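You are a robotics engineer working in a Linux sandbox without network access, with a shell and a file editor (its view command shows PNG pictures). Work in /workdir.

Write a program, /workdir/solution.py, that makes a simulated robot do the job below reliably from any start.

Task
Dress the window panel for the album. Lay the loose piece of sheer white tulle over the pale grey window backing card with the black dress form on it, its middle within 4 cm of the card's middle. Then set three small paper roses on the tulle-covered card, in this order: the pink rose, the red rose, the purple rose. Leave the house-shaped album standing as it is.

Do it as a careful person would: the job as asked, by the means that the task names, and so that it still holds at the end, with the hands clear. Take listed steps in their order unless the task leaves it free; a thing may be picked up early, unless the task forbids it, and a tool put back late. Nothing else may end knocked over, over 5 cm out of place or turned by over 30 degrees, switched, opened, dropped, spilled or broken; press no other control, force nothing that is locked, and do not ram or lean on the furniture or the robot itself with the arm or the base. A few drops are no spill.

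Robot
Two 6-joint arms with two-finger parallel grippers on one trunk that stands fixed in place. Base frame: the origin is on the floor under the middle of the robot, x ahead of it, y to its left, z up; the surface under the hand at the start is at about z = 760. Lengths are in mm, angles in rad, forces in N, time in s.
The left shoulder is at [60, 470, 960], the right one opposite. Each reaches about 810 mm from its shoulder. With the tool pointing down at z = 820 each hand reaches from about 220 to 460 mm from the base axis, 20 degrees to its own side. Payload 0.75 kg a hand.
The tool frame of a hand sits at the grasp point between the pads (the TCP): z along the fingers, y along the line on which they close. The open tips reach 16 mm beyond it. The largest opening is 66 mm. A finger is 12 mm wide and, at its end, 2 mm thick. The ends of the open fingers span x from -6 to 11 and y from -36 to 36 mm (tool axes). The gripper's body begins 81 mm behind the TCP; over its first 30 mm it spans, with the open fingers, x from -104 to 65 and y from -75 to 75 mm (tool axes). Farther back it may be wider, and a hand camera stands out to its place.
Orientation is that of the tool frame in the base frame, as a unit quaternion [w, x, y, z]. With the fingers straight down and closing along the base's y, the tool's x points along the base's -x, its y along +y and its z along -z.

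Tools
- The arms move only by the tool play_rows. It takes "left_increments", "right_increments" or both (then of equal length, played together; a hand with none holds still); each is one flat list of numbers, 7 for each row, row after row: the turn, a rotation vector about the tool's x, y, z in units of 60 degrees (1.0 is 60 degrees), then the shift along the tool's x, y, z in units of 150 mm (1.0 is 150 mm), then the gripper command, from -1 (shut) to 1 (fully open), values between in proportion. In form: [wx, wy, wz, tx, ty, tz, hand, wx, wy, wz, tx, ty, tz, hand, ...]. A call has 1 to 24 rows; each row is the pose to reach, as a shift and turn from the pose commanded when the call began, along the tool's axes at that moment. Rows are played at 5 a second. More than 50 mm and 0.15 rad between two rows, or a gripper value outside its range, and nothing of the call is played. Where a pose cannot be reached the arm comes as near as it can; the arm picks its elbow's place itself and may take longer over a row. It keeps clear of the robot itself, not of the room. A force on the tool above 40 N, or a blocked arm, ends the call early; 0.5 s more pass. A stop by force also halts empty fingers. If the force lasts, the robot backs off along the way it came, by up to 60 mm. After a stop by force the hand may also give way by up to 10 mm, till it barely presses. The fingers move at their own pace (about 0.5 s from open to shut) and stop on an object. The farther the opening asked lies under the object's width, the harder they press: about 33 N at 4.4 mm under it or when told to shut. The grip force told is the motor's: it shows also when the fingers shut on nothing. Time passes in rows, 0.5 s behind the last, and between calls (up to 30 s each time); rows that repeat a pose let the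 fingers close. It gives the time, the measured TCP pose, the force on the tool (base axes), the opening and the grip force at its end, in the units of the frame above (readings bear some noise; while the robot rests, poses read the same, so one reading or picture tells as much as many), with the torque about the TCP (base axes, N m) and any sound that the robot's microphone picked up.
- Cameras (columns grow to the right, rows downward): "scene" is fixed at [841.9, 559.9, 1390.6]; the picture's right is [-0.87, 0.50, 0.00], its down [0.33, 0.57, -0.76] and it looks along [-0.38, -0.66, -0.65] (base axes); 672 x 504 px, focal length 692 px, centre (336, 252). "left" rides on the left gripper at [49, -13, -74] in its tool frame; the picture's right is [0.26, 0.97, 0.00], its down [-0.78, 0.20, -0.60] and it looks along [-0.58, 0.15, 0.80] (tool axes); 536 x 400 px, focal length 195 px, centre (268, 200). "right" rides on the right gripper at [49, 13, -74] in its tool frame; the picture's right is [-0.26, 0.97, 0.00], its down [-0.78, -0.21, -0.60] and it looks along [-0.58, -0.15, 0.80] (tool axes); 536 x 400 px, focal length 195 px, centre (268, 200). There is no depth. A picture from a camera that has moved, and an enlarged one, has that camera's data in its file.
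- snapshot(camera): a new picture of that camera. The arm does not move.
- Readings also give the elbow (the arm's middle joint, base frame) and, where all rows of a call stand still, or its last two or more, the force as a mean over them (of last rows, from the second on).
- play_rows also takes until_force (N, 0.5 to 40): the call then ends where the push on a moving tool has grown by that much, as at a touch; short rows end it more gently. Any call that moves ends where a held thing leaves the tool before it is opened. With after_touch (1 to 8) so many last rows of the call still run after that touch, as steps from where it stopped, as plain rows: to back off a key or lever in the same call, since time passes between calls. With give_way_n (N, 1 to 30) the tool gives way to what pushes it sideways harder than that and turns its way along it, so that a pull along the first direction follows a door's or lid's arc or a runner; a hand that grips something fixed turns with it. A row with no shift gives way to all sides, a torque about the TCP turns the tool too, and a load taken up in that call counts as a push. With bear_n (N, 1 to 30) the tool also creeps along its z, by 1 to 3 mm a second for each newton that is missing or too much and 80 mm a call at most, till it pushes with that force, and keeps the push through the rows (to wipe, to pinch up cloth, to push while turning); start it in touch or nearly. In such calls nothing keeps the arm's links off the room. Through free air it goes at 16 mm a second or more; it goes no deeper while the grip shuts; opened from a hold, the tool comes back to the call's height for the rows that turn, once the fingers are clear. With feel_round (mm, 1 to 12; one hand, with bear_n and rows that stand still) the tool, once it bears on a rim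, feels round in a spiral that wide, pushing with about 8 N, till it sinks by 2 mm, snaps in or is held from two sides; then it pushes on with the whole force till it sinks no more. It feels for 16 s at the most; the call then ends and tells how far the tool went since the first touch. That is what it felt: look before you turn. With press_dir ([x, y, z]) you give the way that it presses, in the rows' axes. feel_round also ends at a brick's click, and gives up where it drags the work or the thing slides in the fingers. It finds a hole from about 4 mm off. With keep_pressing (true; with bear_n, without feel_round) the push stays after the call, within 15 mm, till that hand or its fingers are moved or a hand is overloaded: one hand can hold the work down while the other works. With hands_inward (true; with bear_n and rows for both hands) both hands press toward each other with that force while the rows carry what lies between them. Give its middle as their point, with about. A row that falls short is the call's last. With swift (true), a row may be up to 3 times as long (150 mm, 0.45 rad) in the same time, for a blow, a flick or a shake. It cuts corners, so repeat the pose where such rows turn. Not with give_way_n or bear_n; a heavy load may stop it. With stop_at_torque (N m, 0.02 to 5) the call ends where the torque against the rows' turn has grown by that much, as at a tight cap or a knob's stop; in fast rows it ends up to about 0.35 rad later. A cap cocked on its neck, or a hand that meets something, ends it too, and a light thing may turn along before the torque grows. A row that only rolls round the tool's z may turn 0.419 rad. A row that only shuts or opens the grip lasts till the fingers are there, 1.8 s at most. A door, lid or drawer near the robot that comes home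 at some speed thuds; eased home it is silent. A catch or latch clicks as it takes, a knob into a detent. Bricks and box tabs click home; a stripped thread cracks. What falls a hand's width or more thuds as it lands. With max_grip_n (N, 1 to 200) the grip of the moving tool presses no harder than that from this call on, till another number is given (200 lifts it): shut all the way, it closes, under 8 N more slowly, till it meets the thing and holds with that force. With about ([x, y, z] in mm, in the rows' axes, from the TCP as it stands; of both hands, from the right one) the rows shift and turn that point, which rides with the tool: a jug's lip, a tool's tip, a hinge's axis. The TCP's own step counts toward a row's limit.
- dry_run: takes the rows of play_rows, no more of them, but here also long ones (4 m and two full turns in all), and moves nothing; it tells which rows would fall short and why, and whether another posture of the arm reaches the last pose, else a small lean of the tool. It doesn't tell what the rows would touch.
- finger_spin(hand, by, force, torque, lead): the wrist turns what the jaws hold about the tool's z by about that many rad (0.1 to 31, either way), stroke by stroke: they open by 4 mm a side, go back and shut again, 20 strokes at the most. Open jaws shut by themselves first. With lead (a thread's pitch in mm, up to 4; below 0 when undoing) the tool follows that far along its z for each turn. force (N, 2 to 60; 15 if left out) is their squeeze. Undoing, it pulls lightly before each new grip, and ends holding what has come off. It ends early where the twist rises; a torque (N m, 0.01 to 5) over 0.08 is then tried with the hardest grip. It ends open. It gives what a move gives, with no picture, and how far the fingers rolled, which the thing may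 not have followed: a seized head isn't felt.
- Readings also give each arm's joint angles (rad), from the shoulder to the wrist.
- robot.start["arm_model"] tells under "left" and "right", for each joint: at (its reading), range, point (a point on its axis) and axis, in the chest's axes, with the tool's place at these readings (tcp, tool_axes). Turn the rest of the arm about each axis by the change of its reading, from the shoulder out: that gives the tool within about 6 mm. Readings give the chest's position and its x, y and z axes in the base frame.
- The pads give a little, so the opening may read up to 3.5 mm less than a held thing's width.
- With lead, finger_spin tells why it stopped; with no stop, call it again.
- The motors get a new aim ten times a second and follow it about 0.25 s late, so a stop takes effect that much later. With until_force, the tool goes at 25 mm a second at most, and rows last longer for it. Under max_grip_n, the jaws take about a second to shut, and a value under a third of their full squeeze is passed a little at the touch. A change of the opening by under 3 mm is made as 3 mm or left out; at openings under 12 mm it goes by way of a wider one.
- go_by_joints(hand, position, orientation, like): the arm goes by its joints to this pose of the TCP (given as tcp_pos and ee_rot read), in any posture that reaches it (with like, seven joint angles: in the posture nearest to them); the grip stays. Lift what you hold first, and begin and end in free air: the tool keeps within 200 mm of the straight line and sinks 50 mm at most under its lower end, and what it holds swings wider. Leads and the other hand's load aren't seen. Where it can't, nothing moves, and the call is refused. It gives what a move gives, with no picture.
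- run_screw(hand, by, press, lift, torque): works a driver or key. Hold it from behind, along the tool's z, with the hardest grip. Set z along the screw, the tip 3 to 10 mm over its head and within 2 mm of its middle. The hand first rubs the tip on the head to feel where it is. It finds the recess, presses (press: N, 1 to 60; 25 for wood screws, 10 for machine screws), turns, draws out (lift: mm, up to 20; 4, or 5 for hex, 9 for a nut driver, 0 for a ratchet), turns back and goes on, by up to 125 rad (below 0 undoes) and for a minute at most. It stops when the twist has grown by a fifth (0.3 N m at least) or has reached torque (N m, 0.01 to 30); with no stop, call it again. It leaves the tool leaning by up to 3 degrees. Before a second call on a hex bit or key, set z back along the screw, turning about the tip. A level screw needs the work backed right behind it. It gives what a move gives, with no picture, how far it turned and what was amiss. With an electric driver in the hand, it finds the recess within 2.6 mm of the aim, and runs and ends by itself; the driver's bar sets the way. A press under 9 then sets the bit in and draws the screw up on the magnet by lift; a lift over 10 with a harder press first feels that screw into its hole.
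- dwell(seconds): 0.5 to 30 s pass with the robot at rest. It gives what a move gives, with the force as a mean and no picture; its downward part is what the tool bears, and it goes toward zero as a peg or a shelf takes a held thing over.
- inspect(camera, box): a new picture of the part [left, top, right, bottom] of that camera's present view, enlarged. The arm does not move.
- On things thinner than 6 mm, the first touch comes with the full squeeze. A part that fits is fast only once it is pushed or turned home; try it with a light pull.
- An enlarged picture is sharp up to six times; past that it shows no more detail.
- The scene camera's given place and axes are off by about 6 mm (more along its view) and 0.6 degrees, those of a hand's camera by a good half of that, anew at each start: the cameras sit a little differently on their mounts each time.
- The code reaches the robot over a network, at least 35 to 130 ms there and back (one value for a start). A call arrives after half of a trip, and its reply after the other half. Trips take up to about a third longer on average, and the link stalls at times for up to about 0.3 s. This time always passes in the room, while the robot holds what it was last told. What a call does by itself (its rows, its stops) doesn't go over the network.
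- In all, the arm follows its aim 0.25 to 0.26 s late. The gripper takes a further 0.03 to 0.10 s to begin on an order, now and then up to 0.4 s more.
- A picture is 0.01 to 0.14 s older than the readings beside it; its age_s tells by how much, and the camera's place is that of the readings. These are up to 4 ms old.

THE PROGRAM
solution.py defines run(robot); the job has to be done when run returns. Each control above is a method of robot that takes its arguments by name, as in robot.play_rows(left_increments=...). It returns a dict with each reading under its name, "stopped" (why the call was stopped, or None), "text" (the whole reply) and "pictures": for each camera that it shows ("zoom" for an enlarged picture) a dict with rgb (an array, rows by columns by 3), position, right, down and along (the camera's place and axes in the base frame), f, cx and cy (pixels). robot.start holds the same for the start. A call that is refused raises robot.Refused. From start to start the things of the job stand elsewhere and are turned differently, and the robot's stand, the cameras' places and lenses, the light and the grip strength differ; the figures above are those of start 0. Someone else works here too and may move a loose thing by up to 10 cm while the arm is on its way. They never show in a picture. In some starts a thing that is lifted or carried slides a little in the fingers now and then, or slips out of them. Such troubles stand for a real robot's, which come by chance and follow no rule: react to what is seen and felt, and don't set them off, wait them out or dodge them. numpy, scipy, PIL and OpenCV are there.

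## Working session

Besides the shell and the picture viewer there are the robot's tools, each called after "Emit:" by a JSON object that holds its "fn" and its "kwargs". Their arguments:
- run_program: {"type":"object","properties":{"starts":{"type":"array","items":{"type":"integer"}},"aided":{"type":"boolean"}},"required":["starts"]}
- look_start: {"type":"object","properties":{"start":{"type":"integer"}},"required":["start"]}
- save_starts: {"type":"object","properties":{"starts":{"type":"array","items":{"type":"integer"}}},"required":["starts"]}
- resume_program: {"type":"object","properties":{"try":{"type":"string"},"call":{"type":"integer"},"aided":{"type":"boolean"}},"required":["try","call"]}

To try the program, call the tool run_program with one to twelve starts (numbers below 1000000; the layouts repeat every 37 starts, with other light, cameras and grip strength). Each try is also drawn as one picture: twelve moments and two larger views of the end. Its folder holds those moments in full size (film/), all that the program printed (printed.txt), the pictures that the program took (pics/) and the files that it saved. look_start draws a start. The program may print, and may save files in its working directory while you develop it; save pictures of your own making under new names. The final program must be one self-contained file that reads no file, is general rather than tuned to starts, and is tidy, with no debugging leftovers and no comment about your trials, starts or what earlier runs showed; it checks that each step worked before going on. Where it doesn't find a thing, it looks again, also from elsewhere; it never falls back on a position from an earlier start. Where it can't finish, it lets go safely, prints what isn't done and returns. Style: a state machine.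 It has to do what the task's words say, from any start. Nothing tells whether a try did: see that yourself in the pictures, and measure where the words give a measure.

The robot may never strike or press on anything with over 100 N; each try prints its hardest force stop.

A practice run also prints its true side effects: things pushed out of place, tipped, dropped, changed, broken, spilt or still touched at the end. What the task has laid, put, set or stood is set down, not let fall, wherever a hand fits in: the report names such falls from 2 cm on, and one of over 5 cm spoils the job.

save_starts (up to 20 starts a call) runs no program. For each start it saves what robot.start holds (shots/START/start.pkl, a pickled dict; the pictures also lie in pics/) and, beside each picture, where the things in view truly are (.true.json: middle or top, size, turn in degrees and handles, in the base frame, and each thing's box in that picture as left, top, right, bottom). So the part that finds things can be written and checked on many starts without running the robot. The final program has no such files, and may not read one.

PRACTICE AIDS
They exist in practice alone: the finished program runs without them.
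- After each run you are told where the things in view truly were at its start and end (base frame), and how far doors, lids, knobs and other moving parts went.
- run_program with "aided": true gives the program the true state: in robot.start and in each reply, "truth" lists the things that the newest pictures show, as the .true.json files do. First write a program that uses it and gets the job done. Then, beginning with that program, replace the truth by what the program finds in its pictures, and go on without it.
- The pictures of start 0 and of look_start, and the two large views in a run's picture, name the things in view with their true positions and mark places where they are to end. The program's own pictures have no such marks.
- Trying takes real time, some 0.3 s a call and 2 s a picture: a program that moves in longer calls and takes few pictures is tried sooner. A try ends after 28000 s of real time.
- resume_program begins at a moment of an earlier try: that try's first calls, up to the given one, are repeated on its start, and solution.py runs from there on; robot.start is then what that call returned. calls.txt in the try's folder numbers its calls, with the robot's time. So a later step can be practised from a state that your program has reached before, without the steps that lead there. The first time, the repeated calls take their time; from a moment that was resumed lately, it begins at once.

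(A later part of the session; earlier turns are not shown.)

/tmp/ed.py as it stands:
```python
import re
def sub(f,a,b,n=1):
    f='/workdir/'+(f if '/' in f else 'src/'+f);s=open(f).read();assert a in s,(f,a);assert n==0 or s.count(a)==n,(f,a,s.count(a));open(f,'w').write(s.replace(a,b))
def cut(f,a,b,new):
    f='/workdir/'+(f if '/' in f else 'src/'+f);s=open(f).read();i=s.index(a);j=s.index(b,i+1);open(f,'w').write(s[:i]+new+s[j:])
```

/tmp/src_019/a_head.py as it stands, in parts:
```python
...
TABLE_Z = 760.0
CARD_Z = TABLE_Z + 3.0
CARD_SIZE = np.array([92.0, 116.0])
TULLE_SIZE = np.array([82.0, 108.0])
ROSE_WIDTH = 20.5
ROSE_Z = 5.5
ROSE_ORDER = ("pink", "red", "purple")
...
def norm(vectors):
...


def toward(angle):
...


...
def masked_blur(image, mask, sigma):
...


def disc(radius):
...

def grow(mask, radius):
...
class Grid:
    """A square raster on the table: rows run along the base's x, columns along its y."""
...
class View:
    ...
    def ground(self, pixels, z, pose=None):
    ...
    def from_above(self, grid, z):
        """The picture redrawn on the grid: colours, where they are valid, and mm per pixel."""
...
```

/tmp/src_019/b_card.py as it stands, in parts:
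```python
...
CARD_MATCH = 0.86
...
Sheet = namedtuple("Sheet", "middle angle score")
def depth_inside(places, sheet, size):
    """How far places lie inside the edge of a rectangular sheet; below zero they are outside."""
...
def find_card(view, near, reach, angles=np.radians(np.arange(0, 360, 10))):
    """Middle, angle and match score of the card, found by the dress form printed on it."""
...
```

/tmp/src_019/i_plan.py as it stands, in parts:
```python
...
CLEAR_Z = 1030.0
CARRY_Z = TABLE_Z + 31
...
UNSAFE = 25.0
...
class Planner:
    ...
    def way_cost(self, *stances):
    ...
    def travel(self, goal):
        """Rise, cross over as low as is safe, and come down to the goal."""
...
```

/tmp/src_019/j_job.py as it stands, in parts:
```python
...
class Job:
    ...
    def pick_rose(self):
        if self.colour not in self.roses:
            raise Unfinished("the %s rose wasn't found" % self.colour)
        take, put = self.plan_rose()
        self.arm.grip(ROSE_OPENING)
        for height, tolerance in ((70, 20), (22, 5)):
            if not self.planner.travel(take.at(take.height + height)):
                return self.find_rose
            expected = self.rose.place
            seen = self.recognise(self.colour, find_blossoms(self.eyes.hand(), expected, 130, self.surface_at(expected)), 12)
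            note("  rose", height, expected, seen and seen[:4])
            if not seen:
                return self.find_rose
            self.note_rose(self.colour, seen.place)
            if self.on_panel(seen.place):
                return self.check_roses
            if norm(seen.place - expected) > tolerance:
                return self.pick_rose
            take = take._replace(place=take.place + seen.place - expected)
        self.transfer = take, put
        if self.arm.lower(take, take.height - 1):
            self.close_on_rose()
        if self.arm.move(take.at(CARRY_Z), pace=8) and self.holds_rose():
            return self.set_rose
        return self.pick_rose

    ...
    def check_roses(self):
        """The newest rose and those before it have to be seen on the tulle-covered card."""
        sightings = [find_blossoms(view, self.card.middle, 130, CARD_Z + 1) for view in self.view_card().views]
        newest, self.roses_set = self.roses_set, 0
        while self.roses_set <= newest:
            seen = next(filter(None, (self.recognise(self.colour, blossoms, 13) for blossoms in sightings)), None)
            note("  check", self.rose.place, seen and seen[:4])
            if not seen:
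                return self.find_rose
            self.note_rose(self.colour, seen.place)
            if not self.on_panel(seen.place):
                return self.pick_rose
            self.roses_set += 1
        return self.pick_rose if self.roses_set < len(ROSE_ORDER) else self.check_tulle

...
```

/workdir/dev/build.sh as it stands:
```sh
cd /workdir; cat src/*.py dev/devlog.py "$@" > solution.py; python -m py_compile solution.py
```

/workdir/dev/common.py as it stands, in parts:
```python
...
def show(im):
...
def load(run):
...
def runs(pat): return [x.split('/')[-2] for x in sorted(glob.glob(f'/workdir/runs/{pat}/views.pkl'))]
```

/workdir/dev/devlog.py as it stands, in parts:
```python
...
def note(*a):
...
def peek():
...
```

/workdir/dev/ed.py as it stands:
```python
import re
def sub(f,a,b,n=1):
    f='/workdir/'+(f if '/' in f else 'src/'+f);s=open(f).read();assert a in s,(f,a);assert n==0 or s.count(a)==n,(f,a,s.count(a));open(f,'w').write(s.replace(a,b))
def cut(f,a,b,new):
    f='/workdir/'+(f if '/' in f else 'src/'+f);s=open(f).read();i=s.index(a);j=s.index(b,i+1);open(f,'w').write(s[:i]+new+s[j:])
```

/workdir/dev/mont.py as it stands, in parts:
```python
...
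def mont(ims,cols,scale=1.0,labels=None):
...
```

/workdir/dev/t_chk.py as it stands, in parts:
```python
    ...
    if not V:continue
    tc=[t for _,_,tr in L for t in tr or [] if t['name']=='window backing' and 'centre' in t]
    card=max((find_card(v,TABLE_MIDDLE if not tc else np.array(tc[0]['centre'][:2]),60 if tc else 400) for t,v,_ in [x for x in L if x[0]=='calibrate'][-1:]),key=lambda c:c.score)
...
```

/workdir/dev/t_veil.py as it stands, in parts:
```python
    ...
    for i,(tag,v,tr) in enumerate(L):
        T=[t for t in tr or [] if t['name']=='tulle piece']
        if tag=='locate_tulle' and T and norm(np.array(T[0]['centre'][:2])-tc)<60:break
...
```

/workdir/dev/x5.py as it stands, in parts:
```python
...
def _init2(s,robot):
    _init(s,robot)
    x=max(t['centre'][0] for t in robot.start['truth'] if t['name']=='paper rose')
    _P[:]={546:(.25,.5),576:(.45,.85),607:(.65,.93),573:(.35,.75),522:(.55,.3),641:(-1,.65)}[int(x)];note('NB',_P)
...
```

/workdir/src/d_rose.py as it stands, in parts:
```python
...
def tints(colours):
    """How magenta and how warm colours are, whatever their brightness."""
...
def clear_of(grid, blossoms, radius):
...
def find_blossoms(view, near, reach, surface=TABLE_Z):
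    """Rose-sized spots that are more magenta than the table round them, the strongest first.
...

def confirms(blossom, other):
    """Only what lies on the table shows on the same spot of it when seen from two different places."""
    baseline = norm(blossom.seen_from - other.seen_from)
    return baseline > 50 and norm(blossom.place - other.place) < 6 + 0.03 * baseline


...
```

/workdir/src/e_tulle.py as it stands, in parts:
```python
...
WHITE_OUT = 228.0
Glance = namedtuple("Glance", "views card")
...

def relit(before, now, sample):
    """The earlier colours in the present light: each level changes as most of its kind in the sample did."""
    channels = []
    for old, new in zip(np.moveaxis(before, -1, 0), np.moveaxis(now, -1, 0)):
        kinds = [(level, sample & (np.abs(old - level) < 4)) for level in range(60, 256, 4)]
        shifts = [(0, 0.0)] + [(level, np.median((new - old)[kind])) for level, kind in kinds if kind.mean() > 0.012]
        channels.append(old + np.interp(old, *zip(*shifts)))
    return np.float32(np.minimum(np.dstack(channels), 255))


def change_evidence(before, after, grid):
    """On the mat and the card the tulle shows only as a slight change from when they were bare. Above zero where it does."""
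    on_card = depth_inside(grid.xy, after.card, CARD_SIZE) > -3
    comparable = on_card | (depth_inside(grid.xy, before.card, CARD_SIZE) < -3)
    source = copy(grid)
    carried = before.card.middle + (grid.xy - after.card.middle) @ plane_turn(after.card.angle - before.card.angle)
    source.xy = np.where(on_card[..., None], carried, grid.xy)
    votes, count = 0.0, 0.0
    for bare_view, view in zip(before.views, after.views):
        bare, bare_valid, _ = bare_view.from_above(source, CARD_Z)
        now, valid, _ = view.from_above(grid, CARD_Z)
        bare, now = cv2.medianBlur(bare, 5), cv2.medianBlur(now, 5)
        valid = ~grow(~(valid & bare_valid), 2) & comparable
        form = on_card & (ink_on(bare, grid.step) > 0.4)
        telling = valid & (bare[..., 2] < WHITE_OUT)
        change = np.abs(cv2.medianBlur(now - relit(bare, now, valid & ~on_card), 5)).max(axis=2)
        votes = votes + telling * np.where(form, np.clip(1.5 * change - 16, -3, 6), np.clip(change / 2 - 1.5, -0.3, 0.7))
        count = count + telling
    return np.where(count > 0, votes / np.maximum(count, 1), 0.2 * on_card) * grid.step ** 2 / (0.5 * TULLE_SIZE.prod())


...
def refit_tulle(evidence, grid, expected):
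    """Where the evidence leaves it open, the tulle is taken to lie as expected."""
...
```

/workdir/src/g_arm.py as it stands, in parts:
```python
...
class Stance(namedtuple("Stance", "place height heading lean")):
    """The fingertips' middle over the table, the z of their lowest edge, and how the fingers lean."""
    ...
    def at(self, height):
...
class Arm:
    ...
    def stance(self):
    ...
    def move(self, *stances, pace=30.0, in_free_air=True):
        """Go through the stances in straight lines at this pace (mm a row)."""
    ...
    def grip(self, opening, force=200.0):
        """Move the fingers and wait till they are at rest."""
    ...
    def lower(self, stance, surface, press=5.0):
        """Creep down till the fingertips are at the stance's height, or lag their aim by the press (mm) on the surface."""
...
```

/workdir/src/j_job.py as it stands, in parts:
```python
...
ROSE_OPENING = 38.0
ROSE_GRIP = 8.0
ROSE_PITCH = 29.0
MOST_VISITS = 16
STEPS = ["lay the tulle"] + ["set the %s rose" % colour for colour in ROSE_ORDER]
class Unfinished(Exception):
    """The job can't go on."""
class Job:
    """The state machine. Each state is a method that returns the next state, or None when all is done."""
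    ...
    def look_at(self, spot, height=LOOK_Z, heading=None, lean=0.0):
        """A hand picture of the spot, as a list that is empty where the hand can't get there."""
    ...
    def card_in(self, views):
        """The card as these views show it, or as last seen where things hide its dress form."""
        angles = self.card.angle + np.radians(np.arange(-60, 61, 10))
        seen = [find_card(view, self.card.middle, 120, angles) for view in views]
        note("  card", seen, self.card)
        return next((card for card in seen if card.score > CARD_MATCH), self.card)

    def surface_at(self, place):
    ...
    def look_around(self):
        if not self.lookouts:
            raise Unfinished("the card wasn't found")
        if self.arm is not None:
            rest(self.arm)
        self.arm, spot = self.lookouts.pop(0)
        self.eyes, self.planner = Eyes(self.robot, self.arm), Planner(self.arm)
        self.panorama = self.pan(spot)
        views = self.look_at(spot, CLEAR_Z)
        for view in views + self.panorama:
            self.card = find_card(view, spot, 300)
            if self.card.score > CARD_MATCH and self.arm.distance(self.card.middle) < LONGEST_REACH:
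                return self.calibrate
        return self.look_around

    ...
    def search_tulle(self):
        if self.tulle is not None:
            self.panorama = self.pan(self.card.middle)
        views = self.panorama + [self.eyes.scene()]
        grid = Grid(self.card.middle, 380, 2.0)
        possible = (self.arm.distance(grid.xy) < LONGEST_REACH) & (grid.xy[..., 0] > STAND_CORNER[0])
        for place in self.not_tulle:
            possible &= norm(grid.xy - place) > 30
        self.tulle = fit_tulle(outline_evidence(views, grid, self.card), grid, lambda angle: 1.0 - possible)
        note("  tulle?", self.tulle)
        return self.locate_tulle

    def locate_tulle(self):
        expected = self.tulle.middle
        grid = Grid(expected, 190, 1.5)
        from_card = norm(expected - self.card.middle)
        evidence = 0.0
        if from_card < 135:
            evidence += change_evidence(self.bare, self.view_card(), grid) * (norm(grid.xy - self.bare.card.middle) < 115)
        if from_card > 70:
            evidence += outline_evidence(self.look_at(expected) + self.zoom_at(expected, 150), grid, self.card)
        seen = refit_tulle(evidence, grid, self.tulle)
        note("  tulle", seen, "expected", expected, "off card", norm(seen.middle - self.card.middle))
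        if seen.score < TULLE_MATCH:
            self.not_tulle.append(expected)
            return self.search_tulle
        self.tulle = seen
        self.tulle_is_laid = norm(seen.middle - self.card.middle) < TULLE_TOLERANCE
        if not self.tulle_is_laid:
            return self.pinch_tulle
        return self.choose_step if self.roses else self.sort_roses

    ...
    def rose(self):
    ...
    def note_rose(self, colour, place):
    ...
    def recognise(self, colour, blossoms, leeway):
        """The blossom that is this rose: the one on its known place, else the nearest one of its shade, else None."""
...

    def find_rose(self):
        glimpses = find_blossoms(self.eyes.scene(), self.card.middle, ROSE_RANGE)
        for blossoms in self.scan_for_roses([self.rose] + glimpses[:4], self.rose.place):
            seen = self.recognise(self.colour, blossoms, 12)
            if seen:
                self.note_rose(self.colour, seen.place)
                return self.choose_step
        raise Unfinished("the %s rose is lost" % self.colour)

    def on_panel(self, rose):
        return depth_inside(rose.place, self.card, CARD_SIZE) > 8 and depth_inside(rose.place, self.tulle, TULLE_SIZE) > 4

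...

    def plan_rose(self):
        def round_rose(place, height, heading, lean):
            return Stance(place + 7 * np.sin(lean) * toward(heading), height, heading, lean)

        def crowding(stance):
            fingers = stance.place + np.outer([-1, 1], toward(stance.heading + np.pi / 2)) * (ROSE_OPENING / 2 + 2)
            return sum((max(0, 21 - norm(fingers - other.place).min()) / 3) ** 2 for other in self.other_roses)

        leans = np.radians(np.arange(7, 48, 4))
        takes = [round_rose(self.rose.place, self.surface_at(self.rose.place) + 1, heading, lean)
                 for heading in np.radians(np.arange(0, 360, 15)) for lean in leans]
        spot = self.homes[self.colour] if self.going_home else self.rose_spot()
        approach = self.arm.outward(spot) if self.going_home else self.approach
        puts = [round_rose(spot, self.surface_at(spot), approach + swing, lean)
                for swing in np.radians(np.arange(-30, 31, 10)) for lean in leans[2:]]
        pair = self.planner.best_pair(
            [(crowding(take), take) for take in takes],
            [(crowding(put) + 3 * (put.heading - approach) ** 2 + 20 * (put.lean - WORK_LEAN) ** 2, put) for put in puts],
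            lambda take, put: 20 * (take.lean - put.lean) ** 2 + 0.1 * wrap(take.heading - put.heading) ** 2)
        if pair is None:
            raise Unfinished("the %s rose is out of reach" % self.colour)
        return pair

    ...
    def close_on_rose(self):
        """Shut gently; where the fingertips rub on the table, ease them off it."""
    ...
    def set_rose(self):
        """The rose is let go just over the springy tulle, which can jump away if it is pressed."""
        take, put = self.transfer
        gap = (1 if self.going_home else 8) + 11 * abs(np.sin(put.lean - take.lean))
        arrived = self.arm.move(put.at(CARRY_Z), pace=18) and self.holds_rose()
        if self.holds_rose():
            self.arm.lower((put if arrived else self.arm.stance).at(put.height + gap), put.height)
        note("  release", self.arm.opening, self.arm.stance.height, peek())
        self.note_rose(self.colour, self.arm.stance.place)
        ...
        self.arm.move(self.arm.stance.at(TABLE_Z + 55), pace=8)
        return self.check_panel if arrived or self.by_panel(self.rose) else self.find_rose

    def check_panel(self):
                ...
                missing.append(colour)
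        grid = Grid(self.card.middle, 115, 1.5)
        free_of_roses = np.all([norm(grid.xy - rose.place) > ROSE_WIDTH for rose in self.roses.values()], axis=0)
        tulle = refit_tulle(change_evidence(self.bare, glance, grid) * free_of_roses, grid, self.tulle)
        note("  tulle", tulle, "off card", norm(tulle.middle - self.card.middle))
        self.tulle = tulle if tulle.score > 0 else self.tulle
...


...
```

View /workdir/dev/m1.png

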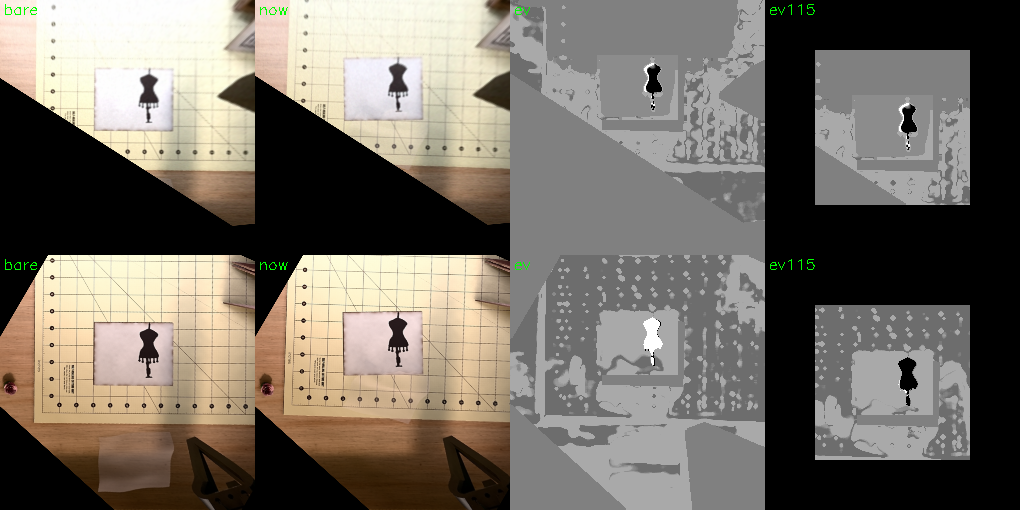

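```bash
cd /workdir/dev; cat > t_ev2.py <<'E'
from common import *
import re
rows=[]
for r in [r for p in sys.argv[1:] for r in runs(p)]:
    L=load(r);cal=[v for t,v,_ in L if t.startswith('calibrate')][-2:]
    if cal[-1].on_hand:cal=cal[-1:]
    c0=find_card(cal[0],cal[0].ground(cal[0].centre,CARD_Z)[:2],250);bare=Glance(cal,c0)
    tc=[t for _,_,tr in L for t in tr or [] if t['name']=='window backing' and 'centre' in t]
    if not tc:continue
    off=c0.middle-tc[0]['centre'][:2];o=[];last=None
    for i,(t,v,tr) in enumerate(L):
        if t not in('locate_tulle','check_panel','check_roses','check_tulle') or norm(v.position-cal[0].position)>15:continue
        V=[x[1] for x in L[i:i+len(cal)]]
        T=[x for x in tr if x['name']=='tulle piece']
        if not T or len(V)<len(cal) or V[-1].on_hand!=cal[-1].on_hand:continue
        p=T[0]['centre'][:2]+off
        if norm(p-c0.middle)>110 or len(o)>5:continue
        c=find_card(V[0],c0.middle,60,c0.angle+np.radians([-10,0,10]));c=c if c.score>CARD_MATCH else c0
        g=Grid(c.middle,190,1.5);free=np.all([norm(g.xy-x['centre'][:2]-off)>ROSE_WIDTH for x in tr if x['name']=='paper rose'],axis=0)
        s=refit_tulle(change_evidence(bare,Glance(V,c),g)*free*(norm(g.xy-c0.middle)<115),g,Sheet(c.middle,c.angle,0))
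        o.append('%d>%d(e%d s%.1f)'%(norm(p-c.middle),norm(s.middle-c.middle),norm(s.middle-p),s.score));rows.append((norm(p-c.middle),norm(s.middle-c.middle),norm(s.middle-p),s.score))
    bad=[x for x,row in zip(o,rows[-len(o):]) if row[2]>14 or row[3]<0.7]
    if bad:print(r,' '.join(bad))
R=np.array(rows);print(len(R),np.percentile(R[:,2],[50,80,95,100]))
E
python t_ev2.py '01[89]*' '02[4-7]*' '030*' > /tmp/ev_a.txt 2>&1 &
sleep 5
python - <<'E'
from ed import *
sub('e_tulle.py','def relit(before, now, sample):','def relit(before, now, sample):')
sub('e_tulle.py','if kind.mean() > 0.012]','if kind.sum() > 0.02 * sample.sum()]')
sub('e_tulle.py','''    comparable = on_card | (depth_inside(grid.xy, before.card, CARD_SIZE) < -3)
''','''    comparable = on_card | (depth_inside(grid.xy, before.card, CARD_SIZE) < -3) & (norm(grid.xy - before.card.middle) < 115)
''')
sub('e_tulle.py','''        change = np.abs(cv2.medianBlur(now - relit(bare, now, valid & ~on_card), 5)).max(axis=2)
        votes = votes + telling * np.where(form, np.clip(1.5 * change - 16, -3, 6), np.clip(change / 2 - 1.5, -0.3, 0.7))
''','''        change = cv2.medianBlur(now - relit(bare, now, valid & ~on_card), 5)
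        paler, changed = change.max(axis=2), np.abs(change).max(axis=2)
        votes = votes + telling * np.where(form, np.clip(1.5 * paler - 16, -3, 6), np.clip(changed / 2 - 1.5, -0.3, 0.7))
''')
sub('j_job.py',' * (norm(grid.xy - self.bare.card.middle) < 115)','')
sub('j_job.py','''        free_of_roses = np.all([norm(grid.xy - rose.place) > ROSE_WIDTH for rose in self.roses.values()], axis=0)
        tulle = refit_tulle(change_evidence(self.bare, glance, grid) * free_of_roses, grid, self.tulle)
''','''        evidence = change_evidence(self.bare, glance, grid) * clear_of(grid, self.roses.values(), ROSE_WIDTH)
        tulle = refit_tulle(evidence, grid, self.tulle)
''')
sub('j_job.py','self.tulle, TULLE_SIZE) > 4','self.tulle, TULLE_SIZE) > 0')
sub('j_job.py','if card.score > CARD_MATCH), self.card)','if card.score > CARD_MATCH and np.cos(card.angle - self.card.angle) > 0), self.card)')
E
python t_ev2.py '01[89]*' '02[4-7]*' '030*'; wait; echo OLD; cat /tmp/ev_a.txt
```

```text
019_start67 89>96(e42 s0.4) 88>101(e60 s0.3) 88>100(e64 s0.4) 88>102(e56 s0.4)
024_start40 73>54(e34 s0.7) 37>60(e59 s1.3) 38>18(e20 s1.1)
024_start41 11>9(e19 s1.9) 11>9(e19 s1.7)
024_start46 3>21(e17 s1.9) 7>16(e14 s2.0)
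024_start47 64>45(e29 s0.7) 60>40(e33 s0.5) 67>43(e45 s0.4) 63>41(e38 s0.5) 58>43(e19 s0.7) 19>2(e17 s2.0)
030_start0 8>9(e18 s2.2) 12>17(e17 s1.9) 15>0(e15 s0.9) 22>33(e18 s1.1)
030_start1 96>83(e51 s0.5)
030_start102 84>75(e18 s0.5) 8>6(e14 s1.9)
030_start3 73>48(e30 s0.6)
156 [ 6.08 10.98 35.61 64.2 ]
OLD
019_start67 89>93(e38 s0.6) 88>102(e56 s0.3) 88>96(e43 s0.6) 88>102(e56 s0.4)
024_start40 73>74(e14 s0.9) 37>23(e14 s1.2) 38>18(e20 s1.1)
024_start41 11>9(e19 s1.9) 11>9(e19 s1.8)
024_start46 3>21(e17 s1.9) 2>18(e16 s1.7) 8>16(e14 s1.6) 7>19(e16 s2.1)
024_start47 64>45(e26 s0.7) 60>41(e31 s0.6) 67>44(e41 s0.5) 63>41(e38 s0.5) 58>43(e18 s0.7) 19>3(e16 s2.0)
030_start0 12>18(e18 s2.0) 15>3(e19 s1.0) 22>39(e30 s1.1)
030_start102 8>6(e14 s1.9)
156 [ 6.04 10.2  27.74 56.6 ]
```

```bash
cd /workdir/dev; python - <<'E'
from ed import *
sub('e_tulle.py','''        kinds = [(level, sample & (np.abs(old - level) < 4)) for level in range(60, 256, 4)]
''','''        kinds = [(level, sample & (np.abs(old - level) < 4)) for level in np.arange(0.6 * np.median(old[card]), 256, 4)]
''')
sub('e_tulle.py','def relit(before, now, sample):','def relit(before, now, sample, card):')
sub('e_tulle.py','each level changes as most of its kind in the sample did.','each level near the card\'s changes as most of its kind in the sample did.')
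sub('e_tulle.py','if kind.sum() > 0.02 * sample.sum()]','if kind.mean() > 0.012]')
sub('e_tulle.py',' & (norm(grid.xy - before.card.middle) < 115)','')
sub('e_tulle.py','valid & ~on_card), 5)','valid & ~on_card, on_card), 5)')
sub('e_tulle.py','telling = valid & (bare[..., 2] < WHITE_OUT)','telling = valid & (bare[..., 2] < WHITE_OUT) & (norm(grid.xy - after.card.middle) < 115)')
sub('j_job.py','grid = Grid(self.card.middle, 115, 1.5)','grid = Grid(self.card.middle, 190, 1.5)')
E
sed -i 's/len(o)>5/len(o)>13/; s/g=Grid(c.middle,190,1.5)/g=Grid(p,190,1.5)/' t_ev2.py
python t_ev2.py '01[89]*' '024*' > /tmp/ev_a.txt & python t_ev2.py  '02[5-7]*' '030*'; wait; cat /tmp/ev_a.txt
```

```text
030_start0 8>8(e17 s2.2) 12>18(e18 s1.9) 15>1(e16 s0.9) 22>33(e19 s1.0) 28>46(e34 s1.0) 70>69(e16 s1.0) 70>65(e14 s1.0) 82>45(e85 s1.0) 81>42(e84 s1.0) 81>42(e84 s1.0)
89 [ 6.    7.82 19.04 85.71]
019_start67 89>96(e40 s0.7) 88>100(e53 s0.3) 88>96(e41 s0.7) 88>96(e43 s0.5)
024_start40 37>23(e14 s1.2) 38>18(e20 s1.1)
024_start41 11>9(e18 s1.9) 11>8(e18 s1.7) 12>9(e20 s1.2)
024_start46 3>20(e17 s1.8) 2>24(e23 s1.7) 7>18(e15 s2.1)
024_start47 64>45(e26 s0.7) 60>41(e33 s0.6) 67>44(e42 s0.4) 63>41(e39 s0.5) 58>42(e20 s0.7) 19>3(e16 s2.0) 17>2(e18 s2.0) 15>0(e15 s1.5) 15>0(e15 s1.2)
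88 [ 7.57 15.07 39.94 53.27]
```

```bash
cd /workdir/dev; python - <<'E'
from ed import *
sub('e_tulle.py','0.6 * np.median(old[card])','0.6 * np.percentile(old, 85)')
sub('e_tulle.py','def relit(before, now, sample, card):','def relit(before, now, sample):')
sub('e_tulle.py','each level near the card\'s changes','each bright level changes')
sub('e_tulle.py','valid & ~on_card, on_card), 5)','valid & ~on_card), 5)')
from common import *
ims=[];lab=[]
for r,p in(('030_start102',[378,281]),('030_start3',[428,55])):
    V=[v for t,v,_ in load(r) if t.startswith(('find_rose','check_panel'))][-14:]
    n=0
    for v in V:
        g=Grid(p,45,0.5);c,ok,co=v.from_above(g,TABLE_Z+5)
        if ok.mean()>0.9 and co.mean()<3.5 and n<6:ims.append(show(c));lab.append(r[9:]);n+=1
cv2.imwrite('m1.png',mont(ims,6,1.0,lab))
print([t for t in load('030_start102')[-3][2]+load('030_start102')[-12][2] if t['name']=='paper rose'][-1])
E
grep -B6 -A3 halted ../runs/030_start102/log.txt | cut -c1-170; grep -B2 -A1 halted ../runs/011_start4/log.txt | cut -c1-100
```

```text
{'name': 'paper rose', 'centre': [370.0, 279.0, 764.0], 'size': [21.0, 20.0, 8.0], 'yaw': -83.0, 'tilt': 180, 'foot_top_z': [760.0, 768.0]}
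   mv [381.0, 327.5, 766.0] [-135.0, 27.0] err [-0.7, -0.0, -1.0] 37.8
   mv [381.0, 327.5, 763.5] [-135.0, 27.0] err [-0.4, -0.2, -1.0] 37.8
   mv [381.0, 327.5, 762.0] [-135.0, 27.0] err [0.2, -0.1, -0.6] 37.8
  grip 18.7 760.93
   mv [380.3, 327.2, 791.0] [-135.0, 27.0] err [2.7, -2.0, -0.0] 18.7
STATE set_rose
halted ['chest axes: [[1.0, 0.0, 0.0], [0.0, 1.0, 0.0], [0.0, 0.0, 1.0]]', 'stopped in row 5 (left hand): the held thing left the tool; the commanded pose is now the meas
   mv [400.0, 241.7, 791.0] [-115.0, 27.0] err [-0.9, 3.7, -1.8] 0.0
   mv [409.0, 202.8, 791.0] [-105.9, 27.0] err [-0.6, 1.6, 1.0] 16.0
NB slip
grip 19.0 6.1
   mv [564.1 371.2 784.7] [-45.  24.] err [ 0.3 -3.3  1.4] 19.0
halted ['chest axes: [[1.0, 0.0, 0.0], [0.0, 1.0, 0.0], [0.0, 0.0, 1.0]]', 'stopped in row 5 (left h
   mv [452.5  20.4 790. ] [-61.5  27. ] err [ 90.9 281.1  -2.1] 0.0
--
grip 19.0 5.9
   mv [285.3 249.8 785.4] [-105.   18.] err [ 3.9 -0.6  1.6] 19.0
halted ['chest axes: [[1.0, 0.0, 0.0], [0.0, 1.0, 0.0], [0.0, 0.0, 1.0]]', 'stopped in row 8 (left h
   mv [453.2  46.4 790. ] [-61.5  27. ] err [-89.2 108.3  -3. ] 0.0
```

View /workdir/dev/m1.png

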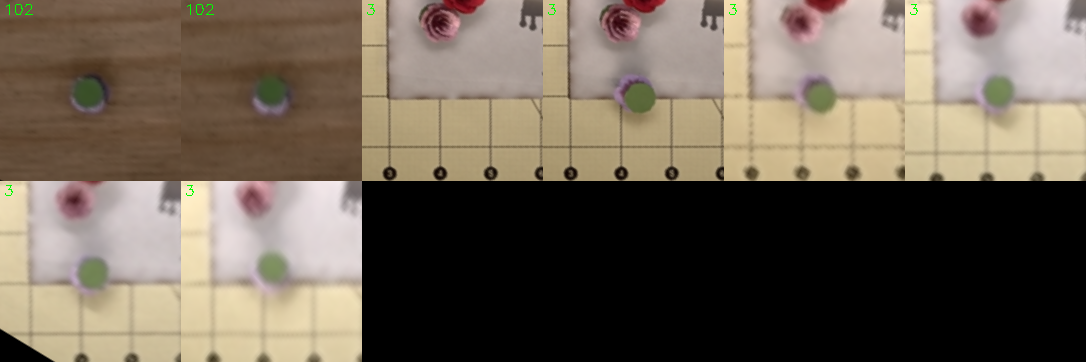

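```bash
cd /workdir/dev; cp -r ../src /tmp/src_030; python - <<'E'
from ed import *
sub('d_rose.py','''def confirms(''','''def find_calyx(view, near, reach):
    """The place of an overturned rose, which shows its green underside, or None."""
    grid = Grid(near, reach + 25, 1.0)
    colours, valid, _ = view.from_above(grid, TABLE_Z + ROSE_HEIGHT)
    green = -tints(masked_blur(colours, valid, 1.5))[0]
    ring = disc(19) - np.pad(disc(16), 3)
    contrast = (masked_blur(green, valid, 4.0) - cv2.dilate(np.float32(np.where(valid, green, -1)), ring)) * ~grow(~valid, 8)
    contrast *= norm(grid.xy - near) < reach
    return grid.place(np.unravel_index(contrast.argmax(), contrast.shape)) if contrast.max() > 0.1 else None


def confirms(''')
sub('a_head.py','ROSE_Z = 5.5','ROSE_HEIGHT = 8.0\nROSE_Z = 5.5')
sub('j_job.py','''        raise Unfinished("the %s rose is lost" % self.colour)
''','''        return self.right_rose

    def right_rose(self):
        """A rose that fell on its face is turned back in two quarter turns, by way of its rim."""
        place = self.rose.place
        for height, reach in ((CLEAR_Z, 150), (TABLE_Z + 90, 20)):
            views = self.look_at(place, height)
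            place = find_calyx(views[0], place, reach) if views else None
            if place is None:
                raise Unfinished("the %s rose is lost" % self.colour)
        self.note_rose(self.colour, place)
        self.turn_over(place)
        return self.find_rose

    def turn_over(self, place):
        surface = self.surface_at(place)
        strokes = [[Stance(place - 5 * toward(heading), surface + 1, heading, lean) for lean in np.radians([-50, 40])]
                   for heading in np.radians(np.arange(0, 360, 15))]

        def dislike(stroke):
            body = place + np.outer([-120, 140], toward(stroke[0].heading))
            over_panel = depth_inside(body, self.card, CARD_SIZE).max() > -40
            return self.planner.way_cost(*stroke) + self.crowding(stroke[0]) + 5 * over_panel

        take, put = min(strokes, key=dislike)
        if dislike([take, put]) > UNSAFE:
            raise Unfinished("the %s rose can't be turned upright" % self.colour)
        self.arm.grip(ROSE_OPENING)
        for _ in range(2):
            if not (self.planner.travel(take.at(CARRY_Z)) and self.arm.lower(take, surface)):
                return
            self.close_on_rose()
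            self.arm.move(take.at(surface + 14), put.at(surface + 14), pace=8)
            self.arm.lower(put, surface)
            note("  stroke", self.arm.opening, np.degrees(take.heading), dislike([take, put]), peek())
            self.arm.grip(ROSE_OPENING)
            note("  stroke", peek())
''')
cut('j_job.py','''        def crowding(stance):''','''        leans = ''','')
sub('j_job.py','''    def plan_rose(self):''','''    def crowding(self, stance):
        """How badly the open fingers would come down on the other roses."""
        fingers = stance.place + np.outer([-1, 1], toward(stance.heading + np.pi / 2)) * (ROSE_OPENING / 2 + 2)
        return sum((max(0, 21 - norm(fingers - other.place).min()) / 3) ** 2 for other in self.other_roses)

    def plan_rose(self):''')
sub('j_job.py','(crowding(take)','(self.crowding(take)');sub('j_job.py','(crowding(put)','(self.crowding(put)')
from common import *
for r,p in(('030_start102',[378,281]),('030_start3',[428,55])):
    V=[v for t,v,_ in load(r) if t.startswith(('find_rose','check_panel'))][-14:]
    print([find_calyx(v,np.array(p)+40,150) for v in V])
n=m=0
for r in runs('027*'):
    for t,v,_ in load(r):
        if t in('sort_roses','find_rose','check_panel'):
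            n+=1;c=find_calyx(v,v.ground(v.centre+[0,60],TABLE_Z)[:2],200)
            if c is not None:print(r,t,c)
print(n)
E
cat > x6.py <<'E'

_done=set();_pr=Job.pick_rose
def pick_rose(s):
    if s.colour not in _done:
        _done.add(s.colour);seen=s.recognise(s.colour,find_blossoms(s.look_at(s.rose.place,TABLE_Z+90)[0],s.rose.place,130),12)
        if seen:s.note_rose(s.colour,seen.place)
        note('NB flip');s.turn_over(s.rose.place);return s.find_rose
    return _pr(s)
Job.pick_rose=pick_rose
E
sh build.sh dev/x6.py
```

```text
[None, None, array([377., 281.]), None, None, array([378., 281.]), None, None, None, array([376., 280.]), None, None, None, None]
[None, array([426.,  54.]), array([424.,  53.]), array([424.,  53.]), None, None, None, array([424.,  51.]), None, None, None, None, None, None]
36
```

Emit:
{"fn": "run_program", "kwargs": {"starts": [4,102], "aided": true}}

```text
start 4: the program ran to its end; ended at 513 s after 365 calls; force stops 2, the hardest at 40 N; side effects: none; picture: runs/031_start4/film.png
truly, at the start (base frame, mm): tulle piece middle [304.0, 17.0, 763.0], its own corners [[258.0, 71.0, 760.0], [266.0, -36.0, 760.0], [348.0, -36.0, 760.0], [340.0, 71.0, 760.0]], 100% lying open; window backing top [467.0, 22.0, 763.0], turned -92.0 degrees; paper rose middle [388.0, 286.0, 764.0], turned 136.0 degrees; paper rose middle [573.0, 373.0, 764.0], turned -46.0 degrees; paper rose middle [296.0, 250.0, 764.0], turned -98.0 degrees; mini album middle [630.0, -195.0, 866.0], turned 53.0 degrees; craft mat top [527.0, -68.0, 761.0], turned -90.0 degrees; window backing middle [467.0, 22.0, 762.0], turned -90.0 degrees; large tulle bow knot middle [623.0, -251.0, 954.0], turned to -0.2 degrees (shut 0.0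, open 188.0); dotted album page middle [628.0, -195.0, 850.0], turned to 2.7 degrees (shut 0.0, open 255.0); large tulle bow middle [627.0, -260.0, 956.0], its own corners [[669.0, -219.0, 946.0], [621.0, -271.0, 978.0], [613.0, -285.0, 923.0], [590.0, -298.0, 932.0]], 32% lying open; flowered album page middle [640.0, -207.0, 850.0], turned to 9.6 degrees (shut 0.0, open 255.0); striped album page middle [642.0, -214.0, 847.0], turned to 8.4 degrees (shut 0.0, open 255.0); small tulle bow knot middle [688.0, -192.0, 954.0], turned to -0.1 degrees (shut 0.0, open 188.0); small tulle bow middle [690.0, -195.0, 969.0], its own corners [[681.0, -218.0, 995.0], [693.0, -201.0, 999.0], [710.0, -184.0, 994.0], [673.0, -225.0, 987.0]], 24% lying open; album cover middle [666.0, -233.0, 860.0], turned to 24.8 degrees (shut 0.0, open 255.0)
truly, at the end (base frame, mm): tulle piece middle [477.0, 25.0, 767.0], its own corners [[437.0, 82.0, 764.0], [439.0, -26.0, 763.0], [508.0, -33.0, 767.0], [518.0, 72.0, 767.0]], 100% lying open; window backing top [469.0, 21.0, 763.0], turned -92.0 degrees; paper rose middle [461.0, 47.0, 768.0], turned -140.0 degrees; paper rose middle [460.0, 19.0, 768.0], turned -80.0 degrees; paper rose middle [456.0, -15.0, 767.0], turned -8.0 degrees; mini album middle [632.0, -196.0, 866.0], turned 52.0 degrees; large tulle bow middle [629.0, -261.0, 956.0], its own corners [[671.0, -221.0, 946.0], [622.0, -272.0, 978.0], [614.0, -286.0, 923.0], [592.0, -299.0, 932.0]], 31% lying open; large tulle bow knot middle [625.0, -252.0, 954.0], turned to -0.2 degrees (shut 0.0, open 188.0); window frame middle [554.0, 605.0, 761.0], turned -93.0 degrees
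truly, parts that move: large tulle bow knot turns from 0 (shut) to 188 (open) degrees: -0.2 at the start, -0.2 to -0.2 on the way, -0.2 at the end; dotted album page turns from 0 (shut) to 255 (open) degrees: 2.7 at the start, 2.6 to 2.7 on the way, 2.6 at the end; flowered album page turns from 0 (shut) to 255 (open) degrees: 9.6 at the start, 8.9 to 9.6 on the way, 9 at the end; striped album page turns from 0 (shut) to 255 (open) degrees: 8.4 at the start, 7.6 to 8.4 on the way, 7.6 at the end; small tulle bow knot turns from 0 (shut) to 188 (open) degrees: -0.1 at the start, -0.1 to -0.1 on the way, -0.1 at the end; album cover turns from 0 (shut) to 255 (open) degrees: 24.8 at the start, 24.8 to 24.9 on the way, 24.9 at the end; desk lamp head turns from 0 (shut) to 50 (open) degrees: 0 at the start, 0 to 0 on the way, 0 at the end

start 102: the program ran to its end; ended at 412 s after 290 calls; force stops 0; side effects: rose tipped; picture: runs/031_start102/film.png
truly, at the start (base frame, mm): tulle piece middle [304.0, 17.0, 763.0], its own corners [[258.0, 71.0, 760.0], [266.0, -36.0, 760.0], [348.0, -36.0, 760.0], [340.0, 71.0, 760.0]], 100% lying open; window backing top [467.0, 22.0, 763.0], turned -92.0 degrees; paper rose middle [360.0, 183.0, 764.0], turned -160.0 degrees; paper rose middle [522.0, 205.0, 764.0], turned -178.0 degrees; paper rose middle [376.0, 327.0, 764.0], turned -131.0 degrees; mini album middle [527.0, -234.0, 866.0], turned 122.0 degrees; album twine middle [484.0, -138.0, 861.0]; small tulle bow middle [548.0, -178.0, 969.0], its own corners [[566.0, -195.0, 995.0], [555.0, -178.0, 999.0], [546.0, -155.0, 994.0], [570.0, -205.0, 987.0]], 24% lying open; small tulle bow knot middle [544.0, -179.0, 954.0], turned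 to -0.1 degrees (shut 0.0, open 188.0); window backing middle [467.0, 22.0, 762.0], turned -90.0 degrees; dotted album page middle [526.0, -236.0, 850.0], turned to 2.8 degrees (shut 0.0, open 255.0); flowered album page middle [542.0, -229.0, 850.0], turned to 9.6 degrees (shut 0.0, open 255.0); striped album page middle [548.0, -230.0, 847.0], turned to 8.5 degrees (shut 0.0, open 255.0); large tulle bow knot middle [576.0, -260.0, 954.0], turned to -0.2 degrees (shut 0.0, open 188.0); album cover middle [576.0, -214.0, 860.0], turned to 24.8 degrees (shut 0.0, open 255.0); craft mat top [527.0, -68.0, 761.0], turned -90.0 degrees
truly, at the end (base frame, mm): tulle piece middle [474.0, 38.0, 766.0], its own corners [[436.0, 97.0, 762.0], [435.0, -11.0, 763.0], [504.0, -20.0, 766.0], [517.0, 84.0, 762.0]], 100% lying open; window backing top [471.0, 18.0, 763.0], turned -92.0 degrees; paper rose middle [462.0, 65.0, 773.0], turned 59.0 degrees; paper rose middle [464.0, 28.0, 768.0], turned 165.0 degrees; paper rose middle [460.0, 0.0, 768.0], turned -48.0 degrees; mini album middle [529.0, -238.0, 866.0], turned 121.0 degrees; large tulle bow middle [589.0, -264.0, 955.0], its own corners [[567.0, -210.0, 946.0], [597.0, -274.0, 977.0], [607.0, -286.0, 923.0], [611.0, -312.0, 932.0]], 33% lying open; dotted album page middle [528.0, -240.0, 850.0], turned to 2.0 degrees (shut 0.0, open 255.0); small tulle bow middle [552.0, -181.0, 969.0], its own corners [[570.0, -199.0, 995.0], [559.0, -181.0, 998.0], [549.0, -159.0, 994.0], [574.0, -209.0, 987.0]], 23% lying open; small tulle bow knot middle [547.0, -183.0, 954.0], turned to -0.1 degrees (shut 0.0, open 188.0); flowered album page middle [544.0, -233.0, 850.0], turned to 9.5 degrees (shut 0.0, open 255.0); striped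 album page middle [551.0, -234.0, 847.0], turned to 8.2 degrees (shut 0.0, open 255.0); album cover middle [579.0, -218.0, 860.0], turned to 25.3 degrees (shut 0.0, open 255.0); album twine middle [487.0, -142.0, 861.0]
truly, parts that move: small tulle bow knot turns from 0 (shut) to 188 (open) degrees: -0.1 at the start, -0.1 to -0.1 on the way, -0.1 at the end; dotted album page turns from 0 (shut) to 255 (open) degrees: 2.8 at the start, 2 to 2.8 on the way, 2 at the end; flowered album page turns from 0 (shut) to 255 (open) degrees: 9.6 at the start, 9.5 to 9.6 on the way, 9.5 at the end; striped album page turns from 0 (shut) to 255 (open) degrees: 8.5 at the start, 8.2 to 8.5 on the way, 8.2 at the end; large tulle bow knot turns from 0 (shut) to 188 (open) degrees: -0.2 at the start, -0.2 to -0.2 on the way, -0.2 at the end; album cover turns from 0 (shut) to 255 (open) degrees: 24.8 at the start, 24.8 to 25.3 on the way, 25.3 at the end; pink photo flap turns from 0 (shut) to 165 (open) degrees: -0 at the start, -0 to -0 on the way, -0 at the end; striped photo flap turns from 0 (shut) to 165 (open) degrees: 0 at the start, 0 to 0 on the way, 0 at the end
```

```bash
cd /workdir; cat > dev/fl.py <<'E'
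import sys,glob,re
for f in sorted(glob.glob(f'/workdir/runs/{sys.argv[1]}/log.txt')):
    print('\n'+f.split('/')[-2],end='');last=[];pos=None;on=False
    for l in open(f):
        w=l.split()
        if w[0]=='TRUE':last=[(eval(a),b) for a,b in re.findall(r'rose (\[.*?\])/(\d+)',l)]
        if w[0]=='mv':pos=eval(re.search(r'\[.*?\]',l).group(0));err=re.search(r'err (\[.*?\])',l).group(1)
        if w[0]=='NB' or l.startswith('STATE right'):print('\n ',l.strip(),end=': ');on=True
        elif w[0]=='STATE' and on and w[1] in('find_rose','set_rose'):print(w[1][:4],end=' ')
        if w[0]=='grip':print('g%s@%.0f'%(w[1],float(w[2])),end=' ')
        if w[0]=='halted':print('HALT',pos,l[-140:-45],end=' ')
        if w[0]=='stroke':
            r=min(last,key=lambda r:abs(r[0][0]-pos[0])+abs(r[0][1]-pos[1])) if last else '?'
            print(' '.join(w[1:]),str(r).replace(' ',''),end=' | ')
E
python dev/fl.py '031*'; grep -B5 -A3 halted runs/031_start4/log.txt | grep ' mv' | cut -c1-100
```

```text
031_start102
  NB flip: g18.7@764 HALT [363.7, 183.3, 751.0] 0, 1.0, 0.0], [0.0, 0.0, 1.0]]', 'stopped in row 11 (left hand): the held thing left the tool;  0.0 45.0 0.41 ([355,203,764],'0') |  ([355,203,764],'0') | g0.0@763 0.0 45.0 0.41 ([357,204,764],'0') |  ([357,204,764],'0') | find g18.7@761 set_ g16.4@761 set_ 
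  NB flip: find g18.7@761 set_ 
  NB flip: g19.5@762 19.5 60.0 0.48 ([374,332,770],'90') |  ([381,341,764],'0') | g0.0@762 0.0 60.0 0.48 ([381,341,764],'0') |  ([381,341,764],'0') | find g18.7@761 set_ 
031_start4
  NB flip: HALT [374.6, 284.7, 753.5]  hand): the force on the tool passed its limit at 40 N (the readings are from after the stop);  g11.8@767 0.0 60.0 0.44 ([390,288,768],'38') |  ([392,291,764],'0') | g0.0@764 0.0 60.0 0.44 ([398,293,764],'0') |  ([398,293,764],'0') | find find g19.4@760 set_ 
  NB flip: find g19.0@760 set_ 
  NB flip: HALT [285.2, 257.8, 753.5]  hand): the force on the tool passed its limit at 40 N (the readings are from after the stop);  find g19.4@760 set_    mv [374.6, 284.7, 763.5] [60.0, -50.0] err [-0.9, -1.0, 1.3] 38.0
   mv [374.6, 284.7, 761.0] [60.0, -50.0] err [-0.0, -1.3, 3.9] 38.0
   mv [374.6, 284.7, 758.5] [60.0, -50.0] err [1.0, -1.7, 6.3] 38.0
   mv [374.6, 284.7, 756.0] [60.0, -50.0] err [1.4, -1.9, 8.8] 38.0
   mv [374.6, 284.7, 753.5] [60.0, -50.0] err [2.6, -2.3, 11.1] 38.0
   mv [376.2, 283.0, 774.0] [60.0, 40.0] err [-1.4, 6.0, -2.3] 0.0
   mv [376.2, 283.0, 771.0] [60.0, 40.0] err [-2.4, 5.3, -2.8] 0.0
   mv [285.2, 257.8, 763.5] [-90.0, -50.0] err [1.6, -1.7, 1.5] 38.0
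   mv [285.2, 257.8, 761.0] [-90.0, -50.0] err [1.8, -2.0, 3.8] 38.0
   mv [285.2, 257.8, 758.5] [-90.0, -50.0] err [2.2, -2.1, 6.0] 38.0
   mv [285.2, 257.8, 756.0] [-90.0, -50.0] err [2.9, -2.4, 7.9] 38.0
   mv [285.2, 257.8, 753.5] [-90.0, -50.0] err [3.3, -2.6, 10.2] 38.0
   mv [285.2, 257.8, 751.0] [-90.0, -50.0] err [4.2, -3.0, 12.8] 38.0
   mv [279.0, 259.0, 1030.0] [-44.0, 0.0] err [-0.6, 0.6, 3.6] 38.0
```

```bash
cd /workdir/dev; python - <<'E'
from ed import *
cut('j_job.py','    def right_rose(self):','    def on_panel','''    def find_overturned_rose(self):
        for height, reach in ((CLEAR_Z, 150), (TABLE_Z + 90, 20)):
            views = self.look_at(self.rose.place, height)
            place = find_calyx(views[0], self.rose.place, reach) if views else None
            if place is None:
                raise Unfinished("the %s rose is lost" % self.colour)
            self.note_rose(self.colour, place)
        return self.right_rose

    def right_rose(self):
        """A rose that fell on its face is turned onto its rim, from where it tips onto its base."""
        def dislike(stroke):
            body = place + np.outer([-120, 140], toward(stroke[0].heading))
            over_panel = depth_inside(body, self.card, CARD_SIZE).max() > -40
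            return self.planner.way_cost(*stroke) + self.crowding(stroke[0]) + 5 * over_panel

        place, surface = self.rose.place, self.surface_at(self.rose.place)
        take, put = min(([Stance(place - 5 * toward(heading), surface + height, heading, np.radians(lean)) for height, lean in RIGHTING]
                         for heading in np.radians(np.arange(0, 360, 15))), key=dislike)
        self.arm.grip(ROSE_OPENING)
        if dislike([take, put]) > UNSAFE or not self.planner.travel(take.at(CARRY_Z)):
            raise Unfinished("the %s rose can't be turned upright" % self.colour)
        if self.arm.lower(take, surface):
            self.close_on_rose()
            self.arm.move(take.at(CARRY_Z), put.at(CARRY_Z), pace=8)
            self.arm.lower(put, put.height)
            note("  stroke", self.arm.opening, np.degrees(take.heading), self.arm.stance.height, peek())
            self.arm.grip(ROSE_OPENING)
            note("  stroke", peek())
        return self.find_rose

''')
sub('j_job.py','''        return self.right_rose

    def find_over''','''        return self.find_overturned_rose

    def find_over''')
sub('j_job.py','ROSE_PITCH = 29.0','ROSE_PITCH = 29.0\nRIGHTING = [(1.0, -42), (12.0, 48)]')
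E
cat > x6.py <<'E'

_done=Counter();_pr=Job.pick_rose;_rr=Job.right_rose;MOST_VISITS=40
def pick_rose(s):
    if _done[s.colour]<3:
        _done[s.colour]+=1;seen=s.recognise(s.colour,find_blossoms(s.look_at(s.rose.place,TABLE_Z+90)[0],s.rose.place,130),12)
        if seen:s.note_rose(s.colour,seen.place)
        note('NB flip');p=s.rose.place
        a,b=min(([Stance(p-4*toward(h),761,h,np.radians(-40)),Stance(p-4*toward(h),760+105,h,np.radians(85))] for h in np.radians(np.arange(0,360,15))),key=lambda k:s.planner.way_cost(k[0].at(865),k[1]))
        s.arm.grip(38);s.planner.travel(a.at(791));s.arm.lower(a,760);s.close_on_rose();s.arm.move(a.at(865),b,pace=15);s.arm.grip(38);note('  stroke',peek())
        v=s.look_at(p,CLEAR_Z)
        return s.find_overturned_rose if find_calyx(v[0],p,150) is not None else s.find_rose
    return _pr(s)
def right_rose(s):
    _done[s.colour]+=1;return _rr(s)
Job.pick_rose=pick_rose;Job.right_rose=right_rose
E
sh build.sh dev/x6.py
```

```text
(no output)
```

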